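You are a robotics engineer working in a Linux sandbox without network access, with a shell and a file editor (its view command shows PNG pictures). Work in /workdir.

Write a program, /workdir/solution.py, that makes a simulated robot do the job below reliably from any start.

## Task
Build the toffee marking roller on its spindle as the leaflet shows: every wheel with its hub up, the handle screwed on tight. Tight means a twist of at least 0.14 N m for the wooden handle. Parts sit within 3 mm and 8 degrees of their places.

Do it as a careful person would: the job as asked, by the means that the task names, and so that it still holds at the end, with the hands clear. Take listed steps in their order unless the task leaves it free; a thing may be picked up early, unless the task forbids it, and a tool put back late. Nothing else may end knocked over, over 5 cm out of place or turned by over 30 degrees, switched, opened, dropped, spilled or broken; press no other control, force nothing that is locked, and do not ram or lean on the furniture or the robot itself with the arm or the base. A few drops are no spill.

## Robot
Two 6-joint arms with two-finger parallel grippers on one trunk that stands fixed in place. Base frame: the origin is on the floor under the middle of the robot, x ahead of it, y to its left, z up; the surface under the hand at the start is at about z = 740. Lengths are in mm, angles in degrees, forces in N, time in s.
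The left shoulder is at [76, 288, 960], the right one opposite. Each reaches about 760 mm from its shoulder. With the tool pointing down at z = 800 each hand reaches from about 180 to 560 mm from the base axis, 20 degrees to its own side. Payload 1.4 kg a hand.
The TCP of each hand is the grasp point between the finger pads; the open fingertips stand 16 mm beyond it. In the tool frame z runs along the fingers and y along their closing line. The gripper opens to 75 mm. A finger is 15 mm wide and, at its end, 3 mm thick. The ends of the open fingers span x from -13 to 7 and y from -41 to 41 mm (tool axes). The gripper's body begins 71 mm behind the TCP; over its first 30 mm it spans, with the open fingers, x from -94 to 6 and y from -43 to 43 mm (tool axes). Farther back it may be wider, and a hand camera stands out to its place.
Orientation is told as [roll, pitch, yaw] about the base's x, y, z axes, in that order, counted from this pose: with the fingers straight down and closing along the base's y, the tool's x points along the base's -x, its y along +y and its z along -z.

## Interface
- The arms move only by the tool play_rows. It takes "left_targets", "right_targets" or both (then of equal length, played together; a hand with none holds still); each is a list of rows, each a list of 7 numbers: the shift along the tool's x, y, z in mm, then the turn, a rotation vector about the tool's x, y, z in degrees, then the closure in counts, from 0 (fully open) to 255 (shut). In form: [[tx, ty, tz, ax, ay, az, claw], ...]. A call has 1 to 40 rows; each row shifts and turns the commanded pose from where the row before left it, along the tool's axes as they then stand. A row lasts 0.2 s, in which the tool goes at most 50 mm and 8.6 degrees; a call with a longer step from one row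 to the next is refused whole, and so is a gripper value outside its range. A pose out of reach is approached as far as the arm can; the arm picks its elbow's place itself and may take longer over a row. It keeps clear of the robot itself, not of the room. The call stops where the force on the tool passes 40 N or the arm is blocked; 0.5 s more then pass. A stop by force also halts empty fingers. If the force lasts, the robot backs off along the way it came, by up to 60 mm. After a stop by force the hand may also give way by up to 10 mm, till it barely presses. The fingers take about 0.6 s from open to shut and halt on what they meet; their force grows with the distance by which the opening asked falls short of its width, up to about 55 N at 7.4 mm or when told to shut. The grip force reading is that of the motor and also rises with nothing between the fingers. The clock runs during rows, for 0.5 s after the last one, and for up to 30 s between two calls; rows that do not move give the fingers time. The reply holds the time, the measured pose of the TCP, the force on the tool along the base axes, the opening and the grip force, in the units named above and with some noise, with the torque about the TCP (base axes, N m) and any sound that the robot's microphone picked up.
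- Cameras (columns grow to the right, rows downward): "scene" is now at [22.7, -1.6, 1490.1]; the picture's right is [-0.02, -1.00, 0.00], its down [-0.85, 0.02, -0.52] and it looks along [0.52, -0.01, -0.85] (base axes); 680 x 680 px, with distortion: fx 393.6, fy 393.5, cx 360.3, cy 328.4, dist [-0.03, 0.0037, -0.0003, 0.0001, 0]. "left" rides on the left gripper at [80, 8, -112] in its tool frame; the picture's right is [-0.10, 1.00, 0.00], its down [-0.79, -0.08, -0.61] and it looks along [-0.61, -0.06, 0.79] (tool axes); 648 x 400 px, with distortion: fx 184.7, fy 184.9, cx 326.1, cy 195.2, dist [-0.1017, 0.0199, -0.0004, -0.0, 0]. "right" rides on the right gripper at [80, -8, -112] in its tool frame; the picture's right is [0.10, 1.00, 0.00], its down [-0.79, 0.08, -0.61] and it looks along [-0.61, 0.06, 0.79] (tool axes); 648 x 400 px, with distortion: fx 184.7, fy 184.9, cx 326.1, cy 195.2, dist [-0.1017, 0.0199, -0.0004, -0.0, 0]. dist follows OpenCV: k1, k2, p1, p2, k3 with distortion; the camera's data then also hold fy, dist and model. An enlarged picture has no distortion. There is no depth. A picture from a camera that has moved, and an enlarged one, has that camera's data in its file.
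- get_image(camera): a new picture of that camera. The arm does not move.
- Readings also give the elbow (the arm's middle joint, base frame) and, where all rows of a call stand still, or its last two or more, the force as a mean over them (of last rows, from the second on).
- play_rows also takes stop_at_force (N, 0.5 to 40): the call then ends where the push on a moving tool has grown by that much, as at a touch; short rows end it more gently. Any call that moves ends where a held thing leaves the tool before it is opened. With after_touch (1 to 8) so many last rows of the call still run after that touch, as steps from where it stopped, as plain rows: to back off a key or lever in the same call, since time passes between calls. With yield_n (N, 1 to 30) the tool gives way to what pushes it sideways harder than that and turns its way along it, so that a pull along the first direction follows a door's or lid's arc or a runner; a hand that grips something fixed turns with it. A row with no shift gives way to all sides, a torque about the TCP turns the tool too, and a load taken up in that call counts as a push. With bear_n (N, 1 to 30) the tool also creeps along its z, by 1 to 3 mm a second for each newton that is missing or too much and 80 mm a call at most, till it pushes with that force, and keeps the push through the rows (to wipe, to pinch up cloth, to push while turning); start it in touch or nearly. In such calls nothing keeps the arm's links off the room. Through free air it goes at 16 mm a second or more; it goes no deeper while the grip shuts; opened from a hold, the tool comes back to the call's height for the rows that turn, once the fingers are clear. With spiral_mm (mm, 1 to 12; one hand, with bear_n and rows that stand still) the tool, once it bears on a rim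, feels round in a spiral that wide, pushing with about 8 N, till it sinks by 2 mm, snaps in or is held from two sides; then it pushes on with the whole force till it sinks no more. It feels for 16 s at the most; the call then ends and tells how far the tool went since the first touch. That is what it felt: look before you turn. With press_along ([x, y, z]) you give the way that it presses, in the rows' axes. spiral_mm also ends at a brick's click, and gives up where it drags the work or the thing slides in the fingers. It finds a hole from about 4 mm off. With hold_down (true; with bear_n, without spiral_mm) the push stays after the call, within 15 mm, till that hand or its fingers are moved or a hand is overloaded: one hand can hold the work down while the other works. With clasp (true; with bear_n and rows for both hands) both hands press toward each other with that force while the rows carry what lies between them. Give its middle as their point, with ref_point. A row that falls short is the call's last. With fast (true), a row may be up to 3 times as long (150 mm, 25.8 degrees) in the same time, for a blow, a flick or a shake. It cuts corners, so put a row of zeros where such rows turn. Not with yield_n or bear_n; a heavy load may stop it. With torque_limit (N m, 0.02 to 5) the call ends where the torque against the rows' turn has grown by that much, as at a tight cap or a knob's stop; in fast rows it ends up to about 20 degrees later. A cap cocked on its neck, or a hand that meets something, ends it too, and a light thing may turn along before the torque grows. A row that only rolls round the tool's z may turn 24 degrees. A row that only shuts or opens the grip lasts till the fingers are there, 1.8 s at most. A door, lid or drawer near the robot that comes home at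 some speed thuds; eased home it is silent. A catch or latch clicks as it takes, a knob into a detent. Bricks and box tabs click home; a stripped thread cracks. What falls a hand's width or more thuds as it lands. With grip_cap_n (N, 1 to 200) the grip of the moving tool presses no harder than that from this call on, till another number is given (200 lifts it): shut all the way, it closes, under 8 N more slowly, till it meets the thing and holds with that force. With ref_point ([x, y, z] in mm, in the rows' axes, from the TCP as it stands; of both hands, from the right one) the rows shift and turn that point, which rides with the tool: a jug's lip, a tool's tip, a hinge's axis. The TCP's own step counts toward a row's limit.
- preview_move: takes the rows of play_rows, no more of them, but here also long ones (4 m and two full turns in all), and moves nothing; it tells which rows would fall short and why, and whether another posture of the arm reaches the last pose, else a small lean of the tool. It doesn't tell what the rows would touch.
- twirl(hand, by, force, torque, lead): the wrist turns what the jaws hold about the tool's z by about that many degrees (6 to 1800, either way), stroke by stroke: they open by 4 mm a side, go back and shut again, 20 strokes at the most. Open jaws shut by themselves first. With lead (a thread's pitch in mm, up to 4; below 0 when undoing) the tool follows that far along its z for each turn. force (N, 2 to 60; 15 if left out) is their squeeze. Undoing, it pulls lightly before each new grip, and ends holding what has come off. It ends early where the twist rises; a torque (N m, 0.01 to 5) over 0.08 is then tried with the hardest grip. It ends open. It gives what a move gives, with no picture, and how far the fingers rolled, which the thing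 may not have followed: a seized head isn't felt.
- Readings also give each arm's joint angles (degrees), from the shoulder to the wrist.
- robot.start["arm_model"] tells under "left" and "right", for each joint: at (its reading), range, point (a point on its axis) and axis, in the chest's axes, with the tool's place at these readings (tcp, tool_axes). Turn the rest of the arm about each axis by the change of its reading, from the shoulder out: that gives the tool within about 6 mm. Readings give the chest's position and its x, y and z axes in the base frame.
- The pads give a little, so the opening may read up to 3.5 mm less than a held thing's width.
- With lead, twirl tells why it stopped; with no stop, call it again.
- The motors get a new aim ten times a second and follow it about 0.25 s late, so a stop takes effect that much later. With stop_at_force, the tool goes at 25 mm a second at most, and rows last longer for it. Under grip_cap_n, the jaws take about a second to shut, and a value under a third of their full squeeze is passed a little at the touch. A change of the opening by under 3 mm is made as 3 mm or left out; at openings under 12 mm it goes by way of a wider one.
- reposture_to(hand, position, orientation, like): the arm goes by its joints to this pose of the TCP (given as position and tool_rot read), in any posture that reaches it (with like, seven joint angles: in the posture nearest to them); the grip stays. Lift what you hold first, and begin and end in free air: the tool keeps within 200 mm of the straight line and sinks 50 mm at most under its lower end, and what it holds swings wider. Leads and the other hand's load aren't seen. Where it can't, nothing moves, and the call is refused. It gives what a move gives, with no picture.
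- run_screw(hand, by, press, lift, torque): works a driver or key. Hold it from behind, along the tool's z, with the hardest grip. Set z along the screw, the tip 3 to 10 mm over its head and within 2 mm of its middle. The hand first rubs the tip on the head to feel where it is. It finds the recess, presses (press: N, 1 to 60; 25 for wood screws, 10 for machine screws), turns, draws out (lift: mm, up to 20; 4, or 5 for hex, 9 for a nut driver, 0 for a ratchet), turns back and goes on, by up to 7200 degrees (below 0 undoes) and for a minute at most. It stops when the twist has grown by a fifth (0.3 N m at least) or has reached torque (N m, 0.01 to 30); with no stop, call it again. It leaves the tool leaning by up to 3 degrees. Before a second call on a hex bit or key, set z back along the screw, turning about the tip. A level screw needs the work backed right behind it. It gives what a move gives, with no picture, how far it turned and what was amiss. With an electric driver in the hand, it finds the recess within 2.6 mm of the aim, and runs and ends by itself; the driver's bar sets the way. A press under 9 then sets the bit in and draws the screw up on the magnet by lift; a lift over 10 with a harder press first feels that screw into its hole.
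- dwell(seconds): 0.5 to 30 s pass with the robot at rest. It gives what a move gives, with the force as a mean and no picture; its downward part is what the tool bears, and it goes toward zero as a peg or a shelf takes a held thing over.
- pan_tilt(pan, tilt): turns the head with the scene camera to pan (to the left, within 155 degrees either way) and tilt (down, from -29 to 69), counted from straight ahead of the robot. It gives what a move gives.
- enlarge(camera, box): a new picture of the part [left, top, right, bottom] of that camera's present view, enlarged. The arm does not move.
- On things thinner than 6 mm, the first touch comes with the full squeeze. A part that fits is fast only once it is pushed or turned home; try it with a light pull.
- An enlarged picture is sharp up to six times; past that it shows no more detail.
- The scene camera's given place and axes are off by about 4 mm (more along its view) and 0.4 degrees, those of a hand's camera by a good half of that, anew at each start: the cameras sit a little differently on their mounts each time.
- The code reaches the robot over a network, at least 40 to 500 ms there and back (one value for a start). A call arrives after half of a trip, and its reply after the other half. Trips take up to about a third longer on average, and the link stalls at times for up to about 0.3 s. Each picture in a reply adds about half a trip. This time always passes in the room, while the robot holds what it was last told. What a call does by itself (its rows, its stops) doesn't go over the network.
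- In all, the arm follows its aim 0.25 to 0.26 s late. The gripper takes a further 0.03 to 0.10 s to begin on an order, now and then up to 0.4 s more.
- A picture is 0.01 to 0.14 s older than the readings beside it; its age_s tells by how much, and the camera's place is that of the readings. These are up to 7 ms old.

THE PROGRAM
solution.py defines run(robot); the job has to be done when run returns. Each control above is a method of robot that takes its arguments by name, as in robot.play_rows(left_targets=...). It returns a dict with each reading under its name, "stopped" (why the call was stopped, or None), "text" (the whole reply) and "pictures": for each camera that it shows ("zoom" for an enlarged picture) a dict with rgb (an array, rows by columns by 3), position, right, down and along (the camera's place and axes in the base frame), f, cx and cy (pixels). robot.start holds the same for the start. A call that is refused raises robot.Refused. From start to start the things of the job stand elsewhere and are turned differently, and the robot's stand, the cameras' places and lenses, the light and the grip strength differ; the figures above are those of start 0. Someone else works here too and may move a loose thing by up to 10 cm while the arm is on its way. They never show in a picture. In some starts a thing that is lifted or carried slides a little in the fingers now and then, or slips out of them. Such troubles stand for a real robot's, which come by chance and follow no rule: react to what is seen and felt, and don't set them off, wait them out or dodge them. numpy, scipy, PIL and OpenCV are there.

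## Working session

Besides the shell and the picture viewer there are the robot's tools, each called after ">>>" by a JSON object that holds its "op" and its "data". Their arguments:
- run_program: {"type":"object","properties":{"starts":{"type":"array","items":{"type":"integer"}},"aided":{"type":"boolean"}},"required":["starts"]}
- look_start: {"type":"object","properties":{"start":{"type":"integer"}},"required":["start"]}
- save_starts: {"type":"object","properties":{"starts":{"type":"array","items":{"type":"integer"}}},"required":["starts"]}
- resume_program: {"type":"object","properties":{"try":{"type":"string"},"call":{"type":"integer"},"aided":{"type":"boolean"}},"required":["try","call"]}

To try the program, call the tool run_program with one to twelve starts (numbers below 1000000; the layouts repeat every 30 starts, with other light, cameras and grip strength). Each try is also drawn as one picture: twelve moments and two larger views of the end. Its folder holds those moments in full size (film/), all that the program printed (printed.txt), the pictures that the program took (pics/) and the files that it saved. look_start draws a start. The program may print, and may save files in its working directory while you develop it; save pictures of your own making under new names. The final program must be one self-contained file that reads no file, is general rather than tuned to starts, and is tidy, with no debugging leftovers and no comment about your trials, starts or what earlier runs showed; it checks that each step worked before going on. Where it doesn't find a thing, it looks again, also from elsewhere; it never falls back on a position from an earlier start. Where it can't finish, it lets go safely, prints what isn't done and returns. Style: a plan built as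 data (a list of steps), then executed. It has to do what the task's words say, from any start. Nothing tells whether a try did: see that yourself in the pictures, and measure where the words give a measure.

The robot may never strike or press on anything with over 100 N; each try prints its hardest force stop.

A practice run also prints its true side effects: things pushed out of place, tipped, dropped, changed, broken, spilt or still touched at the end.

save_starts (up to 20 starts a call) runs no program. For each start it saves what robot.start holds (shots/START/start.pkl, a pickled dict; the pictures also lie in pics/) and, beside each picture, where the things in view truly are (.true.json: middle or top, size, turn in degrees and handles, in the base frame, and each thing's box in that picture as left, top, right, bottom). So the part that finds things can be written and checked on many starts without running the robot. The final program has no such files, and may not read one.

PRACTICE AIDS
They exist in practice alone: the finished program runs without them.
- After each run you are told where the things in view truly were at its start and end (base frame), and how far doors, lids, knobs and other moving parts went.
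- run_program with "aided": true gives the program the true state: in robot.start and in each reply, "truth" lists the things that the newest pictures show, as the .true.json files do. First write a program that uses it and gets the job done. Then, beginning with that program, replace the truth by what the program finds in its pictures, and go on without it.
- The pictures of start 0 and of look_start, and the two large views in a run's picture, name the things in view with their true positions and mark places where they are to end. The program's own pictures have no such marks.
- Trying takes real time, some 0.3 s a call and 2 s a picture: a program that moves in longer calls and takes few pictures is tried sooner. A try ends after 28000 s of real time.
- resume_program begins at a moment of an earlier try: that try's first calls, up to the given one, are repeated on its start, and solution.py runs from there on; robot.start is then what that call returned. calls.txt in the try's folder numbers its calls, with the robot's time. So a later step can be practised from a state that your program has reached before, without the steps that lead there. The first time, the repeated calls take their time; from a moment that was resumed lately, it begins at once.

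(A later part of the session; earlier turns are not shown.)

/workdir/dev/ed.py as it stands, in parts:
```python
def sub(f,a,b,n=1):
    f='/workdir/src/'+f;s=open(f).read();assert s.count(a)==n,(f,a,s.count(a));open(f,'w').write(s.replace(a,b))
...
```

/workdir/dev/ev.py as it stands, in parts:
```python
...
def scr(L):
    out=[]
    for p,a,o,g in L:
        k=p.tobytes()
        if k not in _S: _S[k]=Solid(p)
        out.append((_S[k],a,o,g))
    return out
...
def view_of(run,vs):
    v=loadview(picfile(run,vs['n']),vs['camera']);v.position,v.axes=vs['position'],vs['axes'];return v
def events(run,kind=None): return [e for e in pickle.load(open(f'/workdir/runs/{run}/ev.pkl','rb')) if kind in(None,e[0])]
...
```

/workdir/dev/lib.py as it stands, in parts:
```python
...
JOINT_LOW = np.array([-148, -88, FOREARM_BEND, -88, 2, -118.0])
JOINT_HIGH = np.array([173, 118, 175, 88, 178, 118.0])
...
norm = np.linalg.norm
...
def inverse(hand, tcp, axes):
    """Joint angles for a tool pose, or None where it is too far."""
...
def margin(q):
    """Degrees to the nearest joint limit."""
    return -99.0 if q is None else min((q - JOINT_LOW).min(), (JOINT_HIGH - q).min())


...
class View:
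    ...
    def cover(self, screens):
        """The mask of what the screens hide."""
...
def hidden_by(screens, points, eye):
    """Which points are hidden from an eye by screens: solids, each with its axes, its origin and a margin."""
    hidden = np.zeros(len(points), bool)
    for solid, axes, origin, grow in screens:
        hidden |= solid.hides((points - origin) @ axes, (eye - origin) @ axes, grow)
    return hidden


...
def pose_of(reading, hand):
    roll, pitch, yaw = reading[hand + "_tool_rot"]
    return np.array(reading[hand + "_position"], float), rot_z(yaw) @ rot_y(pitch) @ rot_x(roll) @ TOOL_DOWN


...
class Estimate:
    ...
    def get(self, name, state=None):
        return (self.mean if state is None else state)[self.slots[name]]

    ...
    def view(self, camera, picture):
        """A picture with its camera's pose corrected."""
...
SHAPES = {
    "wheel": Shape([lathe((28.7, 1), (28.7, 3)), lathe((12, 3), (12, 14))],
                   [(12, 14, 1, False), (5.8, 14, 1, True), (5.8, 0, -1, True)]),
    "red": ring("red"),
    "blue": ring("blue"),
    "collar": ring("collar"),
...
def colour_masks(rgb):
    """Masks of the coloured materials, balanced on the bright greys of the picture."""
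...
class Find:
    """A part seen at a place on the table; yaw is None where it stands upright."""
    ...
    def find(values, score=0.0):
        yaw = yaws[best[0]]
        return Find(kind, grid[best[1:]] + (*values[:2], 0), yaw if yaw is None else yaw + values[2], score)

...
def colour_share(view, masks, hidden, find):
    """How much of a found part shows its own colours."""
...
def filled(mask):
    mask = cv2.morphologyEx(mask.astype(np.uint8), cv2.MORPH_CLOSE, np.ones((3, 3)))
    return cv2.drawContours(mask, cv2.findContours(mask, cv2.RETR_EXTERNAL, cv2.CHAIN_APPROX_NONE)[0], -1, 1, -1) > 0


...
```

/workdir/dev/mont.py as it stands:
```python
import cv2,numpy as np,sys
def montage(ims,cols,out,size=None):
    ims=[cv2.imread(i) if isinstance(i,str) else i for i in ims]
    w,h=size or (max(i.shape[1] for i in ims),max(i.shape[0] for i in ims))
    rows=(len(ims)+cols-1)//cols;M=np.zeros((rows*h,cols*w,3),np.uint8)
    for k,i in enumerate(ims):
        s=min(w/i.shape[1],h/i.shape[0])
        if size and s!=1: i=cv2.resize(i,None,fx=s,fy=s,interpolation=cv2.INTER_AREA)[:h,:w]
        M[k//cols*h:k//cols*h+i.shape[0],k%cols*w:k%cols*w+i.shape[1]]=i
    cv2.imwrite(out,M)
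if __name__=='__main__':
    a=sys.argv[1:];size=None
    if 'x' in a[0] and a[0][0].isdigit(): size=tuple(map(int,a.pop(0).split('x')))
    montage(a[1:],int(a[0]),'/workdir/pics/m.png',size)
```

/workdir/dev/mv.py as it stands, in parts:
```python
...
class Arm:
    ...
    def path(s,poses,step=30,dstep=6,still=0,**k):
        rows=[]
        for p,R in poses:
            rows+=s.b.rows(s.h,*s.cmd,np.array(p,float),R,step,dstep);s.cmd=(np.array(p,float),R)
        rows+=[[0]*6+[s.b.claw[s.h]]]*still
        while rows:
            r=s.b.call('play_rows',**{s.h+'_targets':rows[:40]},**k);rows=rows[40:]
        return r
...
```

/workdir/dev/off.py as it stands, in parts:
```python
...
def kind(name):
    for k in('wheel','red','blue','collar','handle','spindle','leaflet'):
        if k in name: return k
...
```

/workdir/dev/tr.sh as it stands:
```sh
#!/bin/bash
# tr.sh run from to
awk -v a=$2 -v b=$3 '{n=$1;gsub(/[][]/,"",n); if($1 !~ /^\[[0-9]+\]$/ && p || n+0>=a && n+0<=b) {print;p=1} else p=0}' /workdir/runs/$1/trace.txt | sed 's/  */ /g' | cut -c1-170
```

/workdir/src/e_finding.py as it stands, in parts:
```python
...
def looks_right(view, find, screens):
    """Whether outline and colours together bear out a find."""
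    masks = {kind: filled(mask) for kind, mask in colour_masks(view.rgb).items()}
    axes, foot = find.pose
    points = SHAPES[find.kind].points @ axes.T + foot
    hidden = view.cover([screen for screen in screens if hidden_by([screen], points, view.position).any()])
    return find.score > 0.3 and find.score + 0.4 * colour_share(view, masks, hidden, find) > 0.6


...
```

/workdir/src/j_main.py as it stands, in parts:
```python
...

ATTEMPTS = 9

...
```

```bash
cd /workdir/dev; cat ../src/h_choosing.py
```

```text
# ---------------------------------------------------------------------------------------------
# Choosing how to take a part and how to bring it to the spindle
# ---------------------------------------------------------------------------------------------

HOVER = 40.0  # above a grasp, where the move through the room ends
OVER_TIP = 22.0  # the same above the spindle's tip
LOWERING_TILT = 64.0  # keeps the gripper's body off the rod deep down
STROKE = 90.0


@dataclass
class Hold:
    """How a part sits in the fingers: its axes and its foot, in tool axes."""
    kind: str
    axes: np.ndarray
    foot: np.ndarray

    @property
    def tilt(self):
        """The tool's tilt at which the part is upright."""
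        return heading(-self.axes[[2, 0], 2])

    @property
    def balls(self):
        radius, height, up = RADIUS[self.kind], HEIGHT[self.kind], self.axes[:, 2]
        if self.kind == "wheel":
            return np.c_[self.foot + circle(24, 4, 10) @ self.axes.T, np.full(10, 6)]
        return np.array([[*self.foot + up * z, radius] for z in np.arange(min(radius, height / 2), height - 4, 14)])

    def centred(self):
        """The hold once the closing fingers have squared the part and pushed it to their middle."""
        axes = turn(np.degrees(np.cross(self.axes[:, 2], self.axes[:, 2] * (1, 0, 1)))) @ self.axes
        return Hold(self.kind, axes, self.foot * (1, 0, 1))

    def part_pose(self, tool):
        return tool[1] @ self.axes, tool[0] + tool[1] @ self.foot

    def upright(self, foot, azimuth):
        """The tool pose that holds the part upright with its foot at a point."""
        axes = tool_axes(azimuth, self.tilt)
        axes = turn(np.degrees(np.cross(axes @ self.axes[:, 2], UP))) @ axes
        return foot - axes @ self.foot, axes


def hold_at(kind, part_pose, tool):
    return Hold(kind, tool[1].T @ part_pose[0], (part_pose[1] - tool[0]) @ tool[1])


@dataclass
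class Grasp:
    """A way to take a resting part, shifted along the azimuth; for a lying part both count from its yaw."""
    hand: str
    kind: str
    azimuth: float
    tilt: float
    lean: float = 0.0
    along: float = 0.0
    merit: float = 0.0

    @property
    def jaw_gap(self):
        return WIDTH[self.kind] + 13 + abs(self.lean) / 6

    @property
    def pinch(self):
        """The point between the fingertips that comes down at the part's place, in tool axes."""
        return np.array([np.clip(self.tilt / 7, -6, 6), 0, CORNER[2]])

    def pose(self, place, yaw):
        """The tool's pose as low as it goes: fingertips and camera just clear the table and a wheel's disc."""
        axes = rot_z(self.azimuth + (yaw or 0)) @ rot_x(self.lean) @ tool_axes(0, self.tilt)
        tips = np.array([(x, side * self.jaw_gap / 2, CORNER[2]) for x in (-6, 6) for side in (-1, 1)])
        *camera, radius = camera_ball(self.hand)
        height = max((5.5 if self.kind == "wheel" else 2) - ((tips - self.pinch) @ axes[2]).min(),
                     radius + 3 - (camera - self.pinch) @ axes[2])
        return place + rot_z(self.azimuth if yaw is None else yaw) @ (self.along, 0, height) - axes @ self.pinch, axes

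    def hold(self, place, yaw):
        return hold_at(self.kind, resting_pose(self.kind, place, yaw), self.pose(place, yaw))

    def overlap(self, yaw):
        """How far below the part's top the higher fingertip meets it."""
        tcp, axes = self.pose(np.zeros(3), yaw)
        top = HEIGHT[self.kind] if yaw is None else 14
        return top - (tcp + axes @ self.pinch)[2] - abs(axes[2, 1]) * self.jaw_gap / 3


def raised(pose, height):
    return pose[0] + height * UP, pose[1]


def swung(pose, centre, angle):
    """A pose turned about the upright line through a point."""
    return centre + rot_z(angle) @ (pose[0] - centre), rot_z(angle) @ pose[1]


def azimuth_of(pose):
    return heading(pose[1][:, 1]) - 90


def backed_off(pose):
    return pose[0] + rot_z(azimuth_of(pose)) @ (-70, 0, 20), pose[1]


def lowering(start, depth):
    """Tool poses that take a part down the rod from a pose at its tip; it pivots in the fingers on a long way."""
    if depth < 65:
        return [raised(start, -depth)]
    axes = tool_axes(azimuth_of(start), max(LOWERING_TILT, heading(-start[1][2, [2, 0]])))
    level = start[0] + (start[1] - axes) @ CORNER, axes
    return [raised(start, -40), raised(level, -60), raised(level, -depth)]


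def clearance(hand, room, tool_balls):
    return lambda q: room.gaps(arm_balls(hand, q, tool_balls)).min()


def ease(hand, poses, gap, least_gap):
    """How comfortable some poses are for an arm, or None where one of them will not do."""
    margins, gaps = [], []
    for pose in poses:
        q = inverse(hand, *pose)
        margins.append(margin(q))
        if margins[-1] < 6:
            return None
        gaps.append(gap(q))
        if gaps[-1] < least_gap:
            return None
    return min(*margins, 22) + 12 * math.log(min(*gaps, 30) / 30)


def azimuths(hand, point, reach, step=10):
    """Headings of the tool around that of the arm, with what each costs."""
    natural = heading(point - shoulder(hand))
    return [(natural + offset, 0.06 * abs(offset)) for offset in range(-reach, reach + 1, step)]


def climb(merit, low, high, count=4):
    """Local bests of a function within bounds, by a random search."""
    random = np.random.default_rng(0)
    seeds = sorted(((merit(values), tuple(values)) for values in random.uniform(low, high, (3000, len(low)))))
    for best, values in seeds[-count:]:
        for step in random.normal(size=(300, len(low))) * random.uniform(0.005, 0.06, (300, 1)):
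            trial = np.clip(values + step * np.subtract(high, low), low, high)
            best, values = max((best, values), (merit(trial), tuple(trial)))
        yield best, values


class Chooser:
    """Weighs the ways to do the next step on the bench as it is now known."""

    def __init__(self, bench):
        self.bench, self.known = bench, {}
        self.depth = TIP - bench.seat - 8  # below the spindle's tip, where the next part is let go

    def mountings(self, hand, hold):
        """Merit and azimuth of each way to put a held part on the spindle, the best first."""
        tip, ways = self.bench.tip, []
        gap = clearance(hand, self.bench.room(spindle=False), hand_balls(hand, 50))
        for azimuth, cost in azimuths(hand, tip, 70) if 30 < hold.tilt < 105 else []:
            start = hold.upright(tip, azimuth + (STROKE / 2 if hold.kind == "handle" else 0))
            poses = [raised(start, OVER_TIP), start]
            if hold.kind == "handle":
                poses += [swung(raised(start, -12), tip, -STROKE * share) for share in (0, 0.25, 0.5, 0.75, 1)]
                poses.append(backed_off(poses[-3]))
            else:
                poses += lowering(start, self.depth)
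                poses.append(backed_off(poses[-1]))
            if (merit := ease(hand, poses, gap, 12)) is not None:
                ways.append((merit - cost, azimuth_of(start)))
        return sorted(ways, reverse=True)

    def mounting_merit(self, hand, hold):
        key = hand, hold.kind, round(hold.tilt)
            self.known[key] = self.mountings(hand, hold)
        return self.known[key][0][0] if self.known[key] else None

    def direct(self, part, place, yaw):
        """Grasps with which a part could go from a place straight on to the spindle, the best first."""
        if yaw is not None:
            styles = [(tilt, HEIGHT[part.kind] / 12, -0.4 * tilt) for tilt in (0, -20, -30)]
        else:
            styles = [(45, 0, 0), (49, 0, 3), (40, 0, 3)] + [(51, 0, 5)] * (part.kind == "wheel")
        ways, room = [], self.bench.room(skip=part, table=False)
        for hand in SIDE:
            gap = clearance(hand, room, hand_balls(hand, WIDTH[part.kind] + 13))
            headings = azimuths(hand, place, 120, 8) if yaw is None else [(0, 0), (180, 0)]
            crossing = 0.03 * max(0, -SIDE[hand] * place[1] - 100)
            for (tilt, along, cost), (azimuth, turn_cost) in itertools.product(styles, headings):
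                grasp = Grasp(hand, part.kind, azimuth, tilt, along=along)
                pose, later = grasp.pose(place, yaw), self.mounting_merit(hand, grasp.hold(place, yaw))
                if later is not None and (merit := ease(hand, [pose, raised(pose, HOVER)], gap, 9)) is not None:
                    ways.append(replace(grasp, merit=merit + later - cost - turn_cost - crossing))
        return sorted(ways, key=lambda grasp: -grasp.merit)

    def any_grasps(self, parts):
        """Ways (part, grasp) to take one of some parts at all, so as to move it to a better place."""
        return [(part, grasp) for part in parts for hand in SIDE for grasp in self.search_grasps(part, hand)]

    def search_grasps(self, part, hand):
        """Grasps of any azimuth, tilt, lean and shift that fit a hand between a part's neighbours."""
        place, yaw, room = self.bench.place(part), part.yaw, self.bench.room(skip=part, table=False)
        natural = heading(place - shoulder(hand))
        shifts = (-16, 20) if part.kind == "handle" else (0, 0)

        def grasp_of(values):
            azimuth = natural + values[0]
            if yaw is not None:
                azimuth = 180 * (abs(wrap(azimuth - yaw)) > 90)
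            return Grasp(hand, part.kind, azimuth, *values[1:])

        def gap_of(grasp):
            return clearance(hand, room, hand_balls(hand, grasp.jaw_gap))

        def merit(values):
            grasp = grasp_of(values)
            pose = grasp.pose(place, yaw)
            comfort = ease(hand, [pose], lambda q: 3 * np.logaddexp(0, gap_of(grasp)(q) / 3), 0)
            if comfort is None:
                return -math.inf
            cost = np.dot((0.03, 0.05, 0.5, 0.3), np.abs(np.subtract(values, (0, 30, 0, 0))))
            return comfort - cost - 2 * max(0, 5 - grasp.overlap(yaw)) + 6 * self.bench.in_sight(part, hand, pose)

        for best, values in climb(merit, (-120, -35, -40, shifts[0]), (120, 62, 40, shifts[1])):
            grasp = replace(grasp_of(values), merit=best)
            poses = [raised(grasp.pose(place, yaw), height) for height in (0, HOVER)]
            if grasp.overlap(yaw) > 2 and ease(hand, poses, gap_of(grasp), 2) is not None:
                yield grasp

    def lookout(self, part, grasp):
        """The pose nearest to the one above a grasp from which the hand's camera sees the part, or None."""
        bench, place = self.bench, self.bench.place(part)
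        gap = clearance(grasp.hand, bench.room(), hand_balls(grasp.hand, grasp.jaw_gap))
        changes = itertools.product((HOVER, 70, 100, 140), range(-60, 61, 12), (0, 12, 24))
        for height, swing, tilt in sorted(changes, key=lambda change: np.dot((1, 2, 2), np.abs(change))):
            pose = replace(grasp, azimuth=grasp.azimuth + swing, tilt=grasp.tilt + tilt).pose(place, part.yaw)
            pose = raised(pose, height)
            if bench.in_sight(part, grasp.hand, pose) > 0.85 and ease(grasp.hand, [pose], gap, 10) is not None:
                return pose
        return None

    def setting_down(self, part, grasp, to_mount):
        """A free spot, the part's yaw and the grasp there; if wished, such that it can be mounted from there."""
        bench, hand, ways = self.bench, grasp.hand, []
        room = bench.room(skip=part, table=False)
        gap = clearance(hand, room, hand_balls(hand, 50))
        spots = grid_around(bench.stand, 200, 320, 40).reshape(-1, 3)
        spots = spots[bench.on_table(spots, 55) & (room.gaps(np.c_[spots + 5 * UP, np.full(len(spots), 45)]) > 18)]
        for spot in sorted(spots, key=lambda spot: norm(spot[:2] - (380, 80 * SIDE[hand])))[:50]:
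            for azimuth, cost in sorted(azimuths(hand, spot, 100, 20), key=lambda option: option[1]):
                yaw = None if part.yaw is None else azimuth - grasp.azimuth
                there = replace(grasp, azimuth=azimuth if yaw is None else grasp.azimuth)
                pose = there.pose(spot, yaw)
                if (merit := ease(hand, [pose, raised(pose, HOVER)], gap, 18)) is None:
                    continue
                if onward := self.direct(part, spot, yaw) if to_mount else [grasp]:
                    ways.append((merit - cost + onward[0].merit, spot, yaw, there))
                if yaw is None:
                    break
            if len(ways) >= 6:
                break
        return max(ways, key=lambda way: way[0])[1:] if ways else None

    def vantage(self, hand, target, height, gap, liking):
        """A tool pose whose camera looks at a point from the side and a height above it, or None."""
        ways, offset = [], self.bench.estimate.mounts[hand][0]
        for (azimuth, cost), distance, tilt in itertools.product(azimuths(hand, target, 90), (230, 270, 310), (45, 62)):
            axes = tool_axes(azimuth, tilt)
            pose = target + rot_z(azimuth) @ (-distance, 0, height) - axes @ offset, axes
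            if (merit := ease(hand, [pose], gap, 24)) is not None:
                ways.append((merit - cost - 0.05 * distance + liking(azimuth), pose))
        return max(ways, key=lambda way: way[0])[1] if ways else None
```

```bash
cd /workdir/dev; ./tr.sh 032_start206 255 266; python3 ev.py 032_start206 257 259 279 308 310 319 2>&1 | tail -3; cp ../pics/m.png ../pics/m1.png; python3 ev.py 032_start266 289 291 303
```

```text
[257] look blue 4 0.57 fit-pred [ 3.2 -1.1 -1.5] allow [ 1.3 0.1 -1.5] corner-place [-5.5 -1.6 41.5] 
[259] look blue 4 0.60 fit-pred [ 1.9 -0.3 -2.2] allow [ 1.3 0.7 -1.6] corner-place [ 2.8 -1.2 18.3] 
```

View /workdir/pics/m1.png

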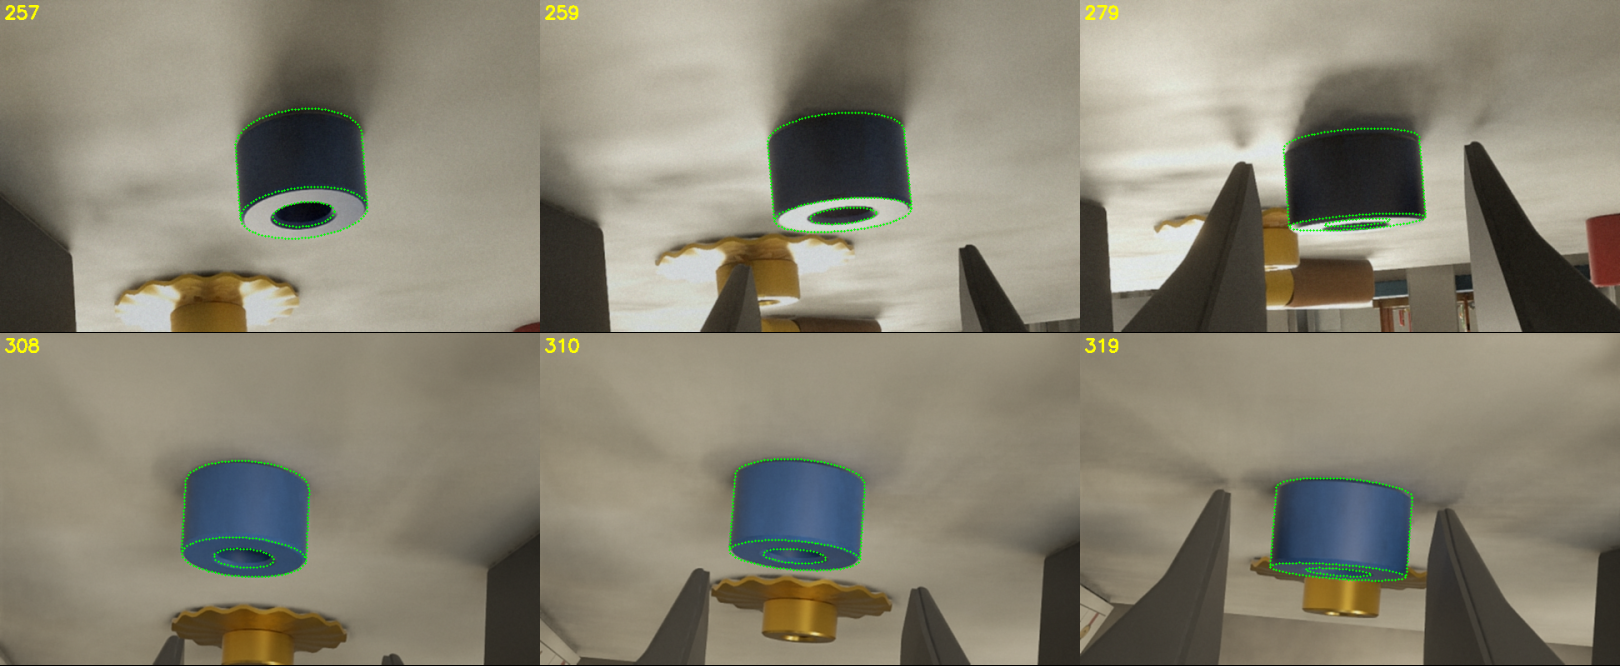

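```bash
cd /workdir/dev; cat off.py | head -30; ls -d ../runs/0{2,3}*/ev.pkl | cut -d/ -f3 | tr '\n' ' '; nproc; grep -h "not right" ../runs/0{23,24,25,26,28,30,32}*/trace.txt | wc -l
```

```text
from lib import *
import json,glob,pickle,os
from mont import montage
np.set_printoptions(precision=2,suppress=True,linewidth=200)
def loadview(path,camera=None):
    path=path.replace('.png','');c=json.load(open(path+'.json'));c['rgb']=cv2.imread(path+'.png')[:,:,::-1].copy()
    return View(camera or path.split('_')[-1],c)
def start(i): return pickle.load(open(f'/workdir/shots/{i}/start.pkl','rb'))
def kind(name):
    for k in('wheel','red','blue','collar','handle','spindle','leaflet'):
        if k in name: return k
def truth(i):
    th={}
    for f in glob.glob(f'/workdir/shots/{i%30}/pics/*.true.json'):
        for t in json.load(open(f))['things']: th[(t['name'],tuple(t['centre']))]=dict(t,kind=kind(t['name']))
    return list(th.values())
def runpics(run):
    log=pickle.load(open(run+'/log.pkl','rb'));fs=[f[:-4] for f in sorted(glob.glob(run+'/pics/*.png')) if '/000_' not in f];out=[];last=None
    for n,k,r,p in log:
        if 'left_position' in r: last=r
        if p: out.append((fs[len(out)],k,last,r))
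    return out
def rpy2R(r): return rot_z(r[2])@rot_y(r[1])@rot_x(r[0])@TOOL_DOWN
def draw(im,v,shape,R,p,screens=(),col=(0,255,0),k=1,o=(0,0)):
    X,n,_=shape.outline(v,R,p,screens)
    for u in ((v.project(X@R.T+p)-o)+.5)*k-.5: cv2.circle(im,(int(round(u[0])),int(round(u[1]))),1 if k>1 else 0,col,-1)
def bgr(v): return v.rgb[:,:,::-1].copy()
020_start1 020_start12 020_start16 020_start7 021_start10 021_start13 021_start2 021_start24 021_start26 021_start28 021_start3 021_start4 021_start5 021_start6 021_start8 021_start9 023_start1 023_start11 023_start14 023_start17 023_start18 023_start23 023_start25 023_start26 023_start28 023_start29 023_start7 023_start8 024_start18 024_start28 024_start48 024_start8 025_start0 025_start15 025_start18 025_start19 025_start20 025_start21 025_start22 025_start25 025_start27 025_start28 025_start29 025_start8 026_start0 026_start13 026_start4 028_start101 028_start104 028_start107 030_start101 030_start104 030_start112 030_start113 030_start115 030_start116 030_start118 030_start119 030_start127 030_start128 030_start129 030_start138 032_start206 032_start236 032_start266 2
26
```

```bash
cd /workdir/dev; ls -la lib.py; cat mk.py; cat > q1.py <<'E'
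from ev import *
import sys
runs=[os.path.basename(os.path.dirname(p)) for p in sorted(glob.glob('/workdir/runs/0[23]*/ev.pkl')) if int(p.split('/')[3][:3])>=23]
rows=[]
for run in runs:
    log=pickle.load(open(f'/workdir/runs/{run}/log.pkl','rb'))
    for e in events(run,'look'):
        if len(e)!=7: continue
        _,vs,kd,place,yaw,S,score=e
        tr=log[vs['n']-1][2].get('truth')
        if tr is None: continue
        d=min([norm(np.array(t['centre'][:2])-place[:2]) for t in tr if kind(t['name'])==kd] or [999])
        cs=np.nan
        if score<0.62 and (score<0.45 or d>15 or kd in('blue','red')):
            v=view_of(run,vs);screens=scr(S);find=Find(kd,place,yaw,score)
            masks={k:filled(m) for k,m in colour_masks(v.rgb).items()}
            axes,foot=find.pose;pts=SHAPES[kd].points@axes.T+foot
            hidden=v.cover([s for s in screens if hidden_by([s],pts,v.position).any()])
            cs=colour_share(v,masks,hidden,find)
        rows.append((run,vs['n'],kd,score,cs,d))
pickle.dump(rows,open('q1.pkl','wb'))
print(len(rows))
print('absent');[print(r[0],r[1],r[2],'%.2f %.2f %.0f'%r[3:]) for r in rows if r[5]>15]
print('present, weak');[print(r[0],r[1],r[2],'%.2f %.2f %.0f'%r[3:]) for r in rows if r[5]<=15 and (r[3]<0.33 or r[3]+0.4*r[4]<0.66)]
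E
time python3 q1.py
```

```text
-rw-r--r-- 1 agent agent 102771 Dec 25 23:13 lib.py
"""usage: mk.py [extra files] -> dev/lib.py (library) and solution.py (library + extras)"""
import sys,glob
src=[open(f).read().rstrip('\n')+'\n' for f in sorted(glob.glob('/workdir/src/[a-z]_*.py'))]
lib='\n\n'.join(src)
open('/workdir/dev/lib.py','w').write(lib)
open('/workdir/solution.py','w').write(lib+''.join('\n\n'+open('/workdir/dev/'+f).read() for f in sys.argv[1:]))
1670
absent
023_start11 516 handle 0.05 0.00 63
023_start14 492 handle 0.04 0.00 103
023_start14 538 handle 0.58 0.82 16
023_start14 540 handle 0.62 nan 17
023_start14 547 handle 0.57 0.78 17
023_start17 305 wheel 0.51 0.94 19
023_start17 312 wheel 0.48 0.87 19
023_start17 411 wheel 0.52 0.93 17
023_start17 413 wheel 0.44 0.88 17
023_start17 422 wheel 0.46 0.82 19
023_start17 457 collar 0.52 1.00 18
023_start17 459 collar 0.52 1.00 16
023_start17 476 collar 0.63 nan 18
023_start26 236 wheel 0.46 0.96 16
023_start26 238 wheel 0.42 0.95 16
023_start26 257 wheel 0.51 0.94 16
023_start26 259 wheel 0.47 0.92 16
023_start26 266 wheel 0.49 0.85 16
023_start26 341 wheel 0.51 0.94 15
023_start29 66 wheel 0.06 0.00 64
023_start8 230 wheel 0.54 0.93 16
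023_start8 269 blue 0.47 0.64 18
023_start8 318 blue 0.00 0.00 21
023_start8 376 blue 0.00 0.00 17
025_start15 116 red 0.62 nan 16
025_start15 209 blue 0.51 0.92 15
025_start15 398 red 0.61 0.98 16
025_start20 104 red 0.55 0.99 18
025_start20 106 red 0.65 nan 19
025_start20 115 red 0.80 nan 18
025_start20 201 blue 0.02 0.00 90
025_start20 289 blue 0.58 0.92 21
025_start20 291 blue 0.53 0.94 20
025_start20 299 blue 0.72 nan 19
025_start20 396 wheel 0.57 0.94 17
025_start20 398 wheel 0.54 0.96 16
025_start20 440 collar 0.57 1.00 17
025_start20 442 collar 0.54 1.00 16
025_start20 460 collar 0.70 nan 17
025_start20 469 collar 0.64 nan 18
025_start20 504 handle 0.60 0.95 19
025_start20 506 handle 0.59 0.86 24
025_start20 514 handle 0.65 nan 24
025_start20 532 handle 0.63 nan 16
025_start20 534 handle 0.59 0.79 19
025_start20 542 handle 0.59 0.78 19
025_start27 340 wheel 0.05 0.00 93
025_start28 393 red 0.31 0.61 36
025_start29 331 wheel 0.18 0.00 42
025_start8 255 wheel 0.55 0.94 17
025_start8 257 wheel 0.47 0.97 15
028_start107 307 wheel 0.44 0.90 16
028_start107 313 wheel 0.50 0.86 20
028_start107 319 wheel 0.45 0.84 19
028_start107 401 wheel 0.49 0.93 17
028_start107 403 wheel 0.38 0.87 17
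028_start107 414 wheel 0.43 0.78 20
028_start107 455 collar 0.57 1.00 16
030_start116 161 wheel 0.54 0.95 17
030_start116 258 wheel 0.54 0.94 20
030_start116 260 wheel 0.49 0.92 20
030_start116 269 wheel 0.48 0.91 15
030_start116 274 wheel 0.50 0.91 16
030_start116 359 wheel 0.56 0.95 18
030_start116 370 wheel 0.49 0.85 18
030_start116 374 wheel 0.47 0.88 17
030_start116 386 wheel 0.54 0.94 18
030_start116 388 wheel 0.50 0.92 19
030_start116 396 wheel 0.48 0.87 18
030_start128 265 wheel 0.53 0.93 19
030_start128 267 wheel 0.09 0.00 99
030_start128 287 wheel 0.51 0.81 17
030_start128 290 wheel 0.51 0.81 17
030_start128 335 blue 0.63 nan 15
030_start128 367 wheel 0.53 0.94 21
030_start128 369 wheel 0.47 0.91 21
030_start128 378 wheel 0.57 0.88 19
030_start128 389 wheel 0.56 0.89 18
032_start206 218 wheel 0.43 0.98 16
032_start206 220 wheel 0.42 0.95 17
032_start206 228 wheel 0.50 0.93 15
032_start206 345 wheel 0.50 0.95 15
032_start236 223 wheel 0.46 0.97 16
032_start236 225 wheel 0.44 0.95 17
032_start236 231 wheel 0.52 0.95 16
032_start266 158 wheel 0.51 0.95 15
032_start266 253 wheel 0.49 0.95 16
present, weak
023_start14 235 wheel 0.40 0.57 7
023_start25 105 red 0.56 0.00 8
023_start25 193 blue 0.56 0.00 7
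023_start25 195 blue 0.50 0.00 9
023_start25 200 blue 0.62 0.00 6
023_start25 231 wheel 0.41 0.00 7
023_start25 275 blue 0.60 0.00 7
023_start25 277 blue 0.51 0.00 10
023_start25 288 blue 0.59 0.00 7
023_start25 320 wheel 0.44 0.00 8
023_start25 374 red 0.60 0.00 7
023_start25 421 wheel 0.44 0.02 7
023_start28 291 blue 0.00 0.00 7
023_start28 319 blue 0.00 0.00 3
023_start28 347 blue 0.00 0.92 6
023_start28 375 blue 0.00 0.00 7
023_start28 403 blue 0.00 0.94 6
023_start28 431 blue 0.00 0.00 7
023_start8 288 blue 0.00 0.00 13
023_start8 347 blue 0.00 0.00 14
023_start8 405 blue 0.00 0.00 14
023_start8 436 blue 0.00 0.00 12
028_start101 207 blue 0.00 0.00 1
030_start115 532 handle 0.27 0.62 7
032_start206 259 blue 0.60 0.07 8
032_start206 279 blue 0.52 0.00 9
032_start266 303 blue 0.45 0.04 7
real	0m23.303s
user	0m21.252s
sys	0m1.702s
```

```bash
cd /workdir/dev; sed -n 50,122p ../src/f_motion.py; python3 - <<'E'
from ev import *
L=pickle.load(open('../runs/032_start206/log.pkl','rb'))
for i in range(305,326):
    c,k,r,p=L[i]
    if 'right_position' in r: 
        q=inverse('right',*pose_of(r,'right'));print(i+1,c,len(k.get('right_targets',[])),q,round(margin(q),1),np.array(r['right_position']))
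print(JOINT_LOW,JOINT_HIGH)
E
```

```text
def signed_distance(beyond):
    return norm(np.maximum(beyond, 0), axis=-1) + np.minimum(beyond.max(-1), 0)


class Room:
    """Boxes (low and high corner), turned slabs and upright posts (x, y, radius, top) to keep clear of."""

    def __init__(self, boxes=(), posts=(), slabs=()):
        self.boxes = np.array([*ROBOT_BOXES, *boxes], float)
        self.posts = np.array(posts, float).reshape(-1, 4)
        self.slabs = list(slabs)

    def gaps(self, balls):
        points = balls[:, None, :3]
        gaps = [signed_distance(np.maximum(self.boxes[:, 0] - points, points - self.boxes[:, 1]))]
        radial = norm(points[..., :2] - self.posts[:, :2], axis=-1) - self.posts[:, 2]
        gaps.append(signed_distance(np.stack([radial, points[..., 2] - self.posts[:, 3]], -1)))
        gaps += [signed_distance(abs((points - centre) @ axes) - half) for centre, axes, half in self.slabs]
        return np.hstack(gaps).min(1) - balls[:, 3]


def straight_path(hand, start, tcp, axes):
    """Joint angles along the tool's straight way to a pose, or None where the arm cannot follow."""
    tcp0, axes0 = forward(hand, start)
    spin = turn_of(axes @ axes0.T)
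    count = max(1, math.ceil(max(norm(tcp - tcp0) / 12, norm(spin) / 3)))
    path = [start]
    for share in np.arange(1, count + 1) / count:
        q = inverse(hand, tcp0 + (tcp - tcp0) * share, turn(spin * share) @ axes0)
        if margin(q) < min(4, margin(start) - 0.1) or abs(q - path[-1]).max() > 12:
            return None
        path.append(q)
    return path[1:]


def joint_path(start, goal):
    count = max(1, math.ceil(abs(goal - start).max() / 2.5))
    return list(np.linspace(start, goal, count + 1)[1:])


def find_route(hand, start, goal, gap, wanted=22):
    """A path that keeps the wanted gap, less so only near its two ends; None if there is none."""
    ends = [(forward(hand, q)[0], gap(q)) for q in (start, goal)]

    def free(q):
        tcp = forward(hand, q)[0]
        return gap(q) >= min(wanted, *[room - 1.5 + 0.15 * norm(tcp - end) for end, room in ends])

    def leg(first, last):
        for path in (straight_path(hand, first, *forward(hand, last)), joint_path(first, last)):
            if path and all(map(free, path[::-1][::2])):
                return path
        return None

    if path := leg(start, goal):
        return path
    random = np.random.default_rng(0)
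    vias = [start + (goal - start) * random.uniform(-0.1, 1.1) + random.normal(size=6) * random.uniform(4, 28)
            for _ in range(500)]
    vias = sorted((q for q in vias if margin(q) > 6 and gap(q) > wanted),
                  key=lambda q: norm(q - start) + norm(q - goal))
    heads, tails = [], []
    for via in vias[:150]:
        head, tail = leg(start, via), leg(via, goal)
        if head and tail:
            return head + tail
        heads += [head] if head else []
        tails += [(via, tail)] if tail else []
    for head, (via, tail) in itertools.product(heads[:14], tails[:14]):
        if middle := leg(head[-1], via):
            return head + middle + tail
    return None

306 play_rows 22 [ 21.13  78.13  26.72  54.8   43.3  -68.24] 13.0 [577.7  -0.2 799.6]
307 reposture_to 0 [ 21.06  78.6   27.22  54.97  43.4  -68.23] 13.5 [574.6  -2.4 791.9]
309 play_rows 4 [ 21.26  83.04  21.97  54.06  43.05 -67.62] 8.2 [581.6   3.6 777.6]
311 play_rows 3 [ 21.27  83.19  25.69  50.78  43.02 -66.7 ] 11.9 [578.    2.6 759.3]
312 play_rows 3 [ 21.31  84.01  20.55  51.96  43.71 -66.95] 6.8 [591.    6.1 777.1]
313 play_rows 3 [ 21.36  83.6   22.39  50.45  43.77 -66.68] 8.6 [590.5   6.4 772.6]
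314 play_rows 3 [ 21.35  84.14  21.97  51.71  43.61 -66.8 ] 8.2 [586.    4.9 768.2]
315 play_rows 1 [ 21.36  83.84  20.79  52.15  43.69 -66.8 ] 7.0 [589.6   6.2 777.2]
316 play_rows 3 [ 21.34  83.93  21.69  51.81  43.73 -66.52] 7.9 [587.3   5.1 771.6]
317 play_rows 3 [ 21.32  84.26  23.25  50.25  43.36 -66.36] 9.5 [585.4   5.1 761.9]
318 play_rows 1 [ 21.26  83.93  23.7   49.76  43.2  -66.42] 9.9 [586.6   5.3 763.6]
320 play_rows 1 [ 21.28  83.52  24.69  49.32  43.3  -66.33] 10.9 [585.7   5.  762.6]
321 play_rows 0 [ 21.27  83.97  23.74  49.93  43.26 -66.48] 10.0 [585.8   5.  762.7]
322 play_rows 21 [35.96 18.35 79.38 30.02 89.6  -2.48] 58.0 [ 479.     3.  1055.2]
323 reposture_to 0 [35.9  18.38 79.67 29.81 89.54 -2.46] 58.2 [ 479.1    2.7 1053.5]
324 play_rows 0 [35.9  18.38 79.67 29.81 89.54 -2.46] 58.2 [ 479.1    2.7 1053.5]
325 play_rows 0 [35.88 18.38 79.64 29.83 89.44 -2.53] 58.2 [ 479.1    2.7 1053.6]
326 reposture_to 0 [35.88 18.38 79.62 29.86 89.44 -2.53] 58.1 [ 479.1    2.7 1053.7]
[-148.    -88.     13.76  -88.      2.   -118.  ] [173. 118. 175.  88. 178. 118.]
```

```bash
cd /workdir/dev; cat > q2.py <<'E'
from ev import *
rows=pickle.load(open('q1.pkl','rb'))
sel={(r[0],r[1]):r for r in rows if (r[5]>25) or (r[3]<0.33 or r[3]+0.4*r[4]<0.66)}
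for run in sorted({k[0] for k in sel}):
    for e in events(run,'look'):
        if (run,e[1]['n']) in sel:
            _,vs,kd,place,yaw,S,score=e
            v=view_of(run,vs);screens=scr(S);find=Find(kd,place,yaw,score)
            axes,foot=find.pose;pts=SHAPES[kd].points@axes.T+foot
            hidden=v.cover([s for s in screens if hidden_by([s],pts,v.position).any()])
            grey=v.rgb.mean(2);out=[]
            for f in (0,0.35,0.45,0.55):
                shade=(grey<f*np.median(grey))&(kd!='collar')
                masks={k:filled(m)|shade for k,m in colour_masks(v.rgb).items()}
                out.append(colour_share(v,masks,hidden,find))
            print(run,vs['n'],kd,'%.2f'%score,np.array(out),'%.0f'%sel[run,vs['n']][5])
E
python3 q2.py; python3 ev.py 023_start25 105 193 231 320 421 374
```

```text
023_start11 516 handle 0.05 [0. 0. 0. 0.] 63
023_start14 235 wheel 0.40 [0.57 0.63 0.64 0.65] 7
023_start14 492 handle 0.04 [0. 0. 0. 0.] 103
023_start25 105 red 0.56 [0.   0.06 0.16 0.28] 8
023_start25 193 blue 0.56 [0.   0.01 0.06 0.18] 7
023_start25 195 blue 0.50 [0.   0.66 0.66 0.66] 9
023_start25 200 blue 0.62 [0.   0.   0.11 0.15] 6
023_start25 231 wheel 0.41 [0.   0.16 0.19 0.22] 7
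023_start25 275 blue 0.60 [0.   0.01 0.04 0.16] 7
023_start25 277 blue 0.51 [0.   0.62 0.62 0.62] 10
023_start25 288 blue 0.59 [0.   0.06 0.18 0.26] 7
023_start25 320 wheel 0.44 [0.   0.02 0.06 0.09] 8
023_start25 374 red 0.60 [0.   0.06 0.16 0.32] 7
023_start25 421 wheel 0.44 [0.02 0.16 0.24 0.26] 7
023_start28 291 blue 0.00 [0. 0. 0. 0.] 7
023_start28 319 blue 0.00 [0. 0. 0. 0.] 3
023_start28 347 blue 0.00 [0.92 0.92 0.92 0.92] 6
023_start28 375 blue 0.00 [0. 0. 0. 0.] 7
023_start28 403 blue 0.00 [0.94 0.94 0.94 0.94] 6
023_start28 431 blue 0.00 [0. 0. 0. 0.] 7
023_start29 66 wheel 0.06 [0. 0. 0. 0.] 64
023_start8 288 blue 0.00 [0. 0. 0. 0.] 13
023_start8 318 blue 0.00 [0. 0. 0. 0.] 21
023_start8 347 blue 0.00 [0. 0. 0. 0.] 14
023_start8 376 blue 0.00 [0. 0. 0. 0.] 17
023_start8 405 blue 0.00 [0. 0. 0. 0.] 14
023_start8 436 blue 0.00 [0. 0. 0. 0.] 12
025_start20 201 blue 0.02 [0. 0. 0. 0.] 90
025_start27 340 wheel 0.05 [0. 0. 0. 0.] 93
025_start28 393 red 0.31 [0.61 0.61 0.61 0.61] 36
025_start29 331 wheel 0.18 [0. 0. 0. 0.] 42
028_start101 207 blue 0.00 [0. 0. 0. 0.] 1
030_start115 532 handle 0.27 [0.62 0.62 0.62 0.62] 7
030_start128 267 wheel 0.09 [0. 0. 0. 0.] 99
032_start206 259 blue 0.60 [0.07 0.7  0.77 0.81] 8
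032_start206 279 blue 0.52 [0.   0.81 0.87 0.9 ] 9
032_start266 303 blue 0.45 [0.04 0.84 0.88 0.91] 7
```

View /workdir/pics/m.png

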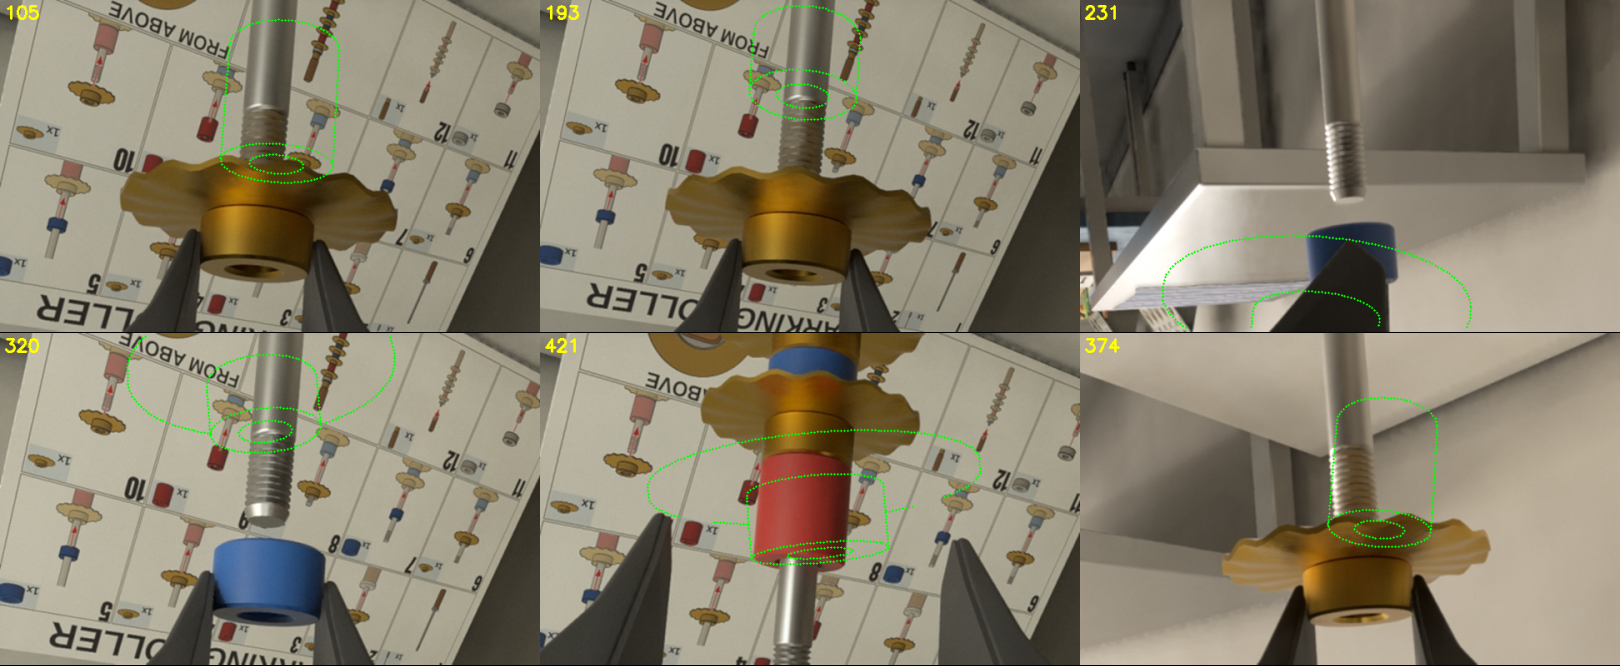

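```bash
cd /workdir/dev; cat ed.py; python3 - <<'E'
from ed import *
sub('e_finding.py','''    """Whether outline and colours together bear out a find."""
    masks = {kind: filled(mask) for kind, mask in colour_masks(view.rgb).items()}
    axes, foot''','''    """Whether outline and colours together bear out a find; against the light, a coloured part looks black."""
    grey = view.rgb.mean(2)
    shade = (grey < 0.45 * np.median(grey)) & (find.kind != "collar")
    masks = {kind: filled(mask) | shade for kind, mask in colour_masks(view.rgb).items()}
    axes, foot''')
sub('j_main.py','ATTEMPTS = 9','ATTEMPTS = 12')
E
grep -n "shade" ../src/*; grep -H '!! play_rows' ../runs/0{21,23,24,25,28,30,32}*/trace.txt | grep -vi "None None" | sed 's/.*runs.//; s/.trace.txt//' | cut -c1-200
```

```text
def sub(f,a,b,n=1):
    f='/workdir/src/'+f;s=open(f).read();assert s.count(a)==n,(f,a,s.count(a));open(f,'w').write(s.replace(a,b))
def between(f,a,b,new):
    f='/workdir/src/'+f;s=open(f).read();i=s.index(a);j=s.index(b,i);open(f,'w').write(s[:i]+new+s[j:])
../src/e_finding.py:161:    shade = (grey < 0.45 * np.median(grey)) & (find.kind != "collar")
../src/e_finding.py:162:    masks = {kind: filled(mask) | shade for kind, mask in colour_masks(view.rgb).items()}
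021_start5:[526]    !! play_rows stopped in row 6 (left hand): the held thing left the tool; the commanded pose is now the measured one None []
023_start11:[507]    !! play_rows stopped in row 6 (right hand): the held thing left the tool; the commanded pose is now the measured one None []
023_start23:[241]    !! play_rows stopped in row 6 (right hand): the held thing left the tool; the commanded pose is now the measured one None []
023_start26:[247]    !! play_rows stopped in row 6 (left hand): the held thing left the tool; the commanded pose is now the measured one None []
023_start7:[239]    !! play_rows stopped in row 5 (right hand): the held thing left the tool; the commanded pose is now the measured one None []
025_start21:[151]    !! play_rows stopped in row 6 (left hand): the held thing left the tool; the commanded pose is now the measured one None []
025_start22:[506]    !! play_rows stopped in row 6 (right hand): the held thing left the tool; the commanded pose is now the measured one None []
025_start22:[571]    !! play_rows stopped in row 5 (left hand): the held thing left the tool; the commanded pose is now the measured one None []
025_start27:[67]    !! play_rows stopped in row 5 (right hand): the held thing left the tool; the commanded pose is now the measured one None []
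030_start116:[376]    !! play_rows stopped in row 6 (left hand): the held thing left the tool; the commanded pose is now the measured one None []
030_start127:[88]    !! play_rows stopped in row 1 (right hand): the held thing left the tool; the commanded pose is now the measured one None []
030_start127:[123]    !! play_rows stopped in row 4 (right hand): the held thing left the tool; the commanded pose is now the measured one None []
030_start127:[145]    !! play_rows stopped in row 5 (left hand): the held thing left the tool; the commanded pose is now the measured one None []
030_start127:[353]    !! play_rows stopped in row 6 (right hand): the held thing left the tool; the commanded pose is now the measured one None []
```

```bash
cd /workdir/dev; python3 mk.py; awk 'length>120' ../solution.py; cp ../solution.py final_033.py; diff final_031.py final_033.py
```

```text
796,797c796,799
<     """Whether outline and colours together bear out a find."""
<     masks = {kind: filled(mask) for kind, mask in colour_masks(view.rgb).items()}
---
>     """Whether outline and colours together bear out a find; against the light, a coloured part looks black."""
>     grey = view.rgb.mean(2)
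>     shade = (grey < 0.45 * np.median(grey)) & (find.kind != "collar")
>     masks = {kind: filled(mask) | shade for kind, mask in colour_masks(view.rgb).items()}
2121c2123
< ATTEMPTS = 9
---
> ATTEMPTS = 12
```

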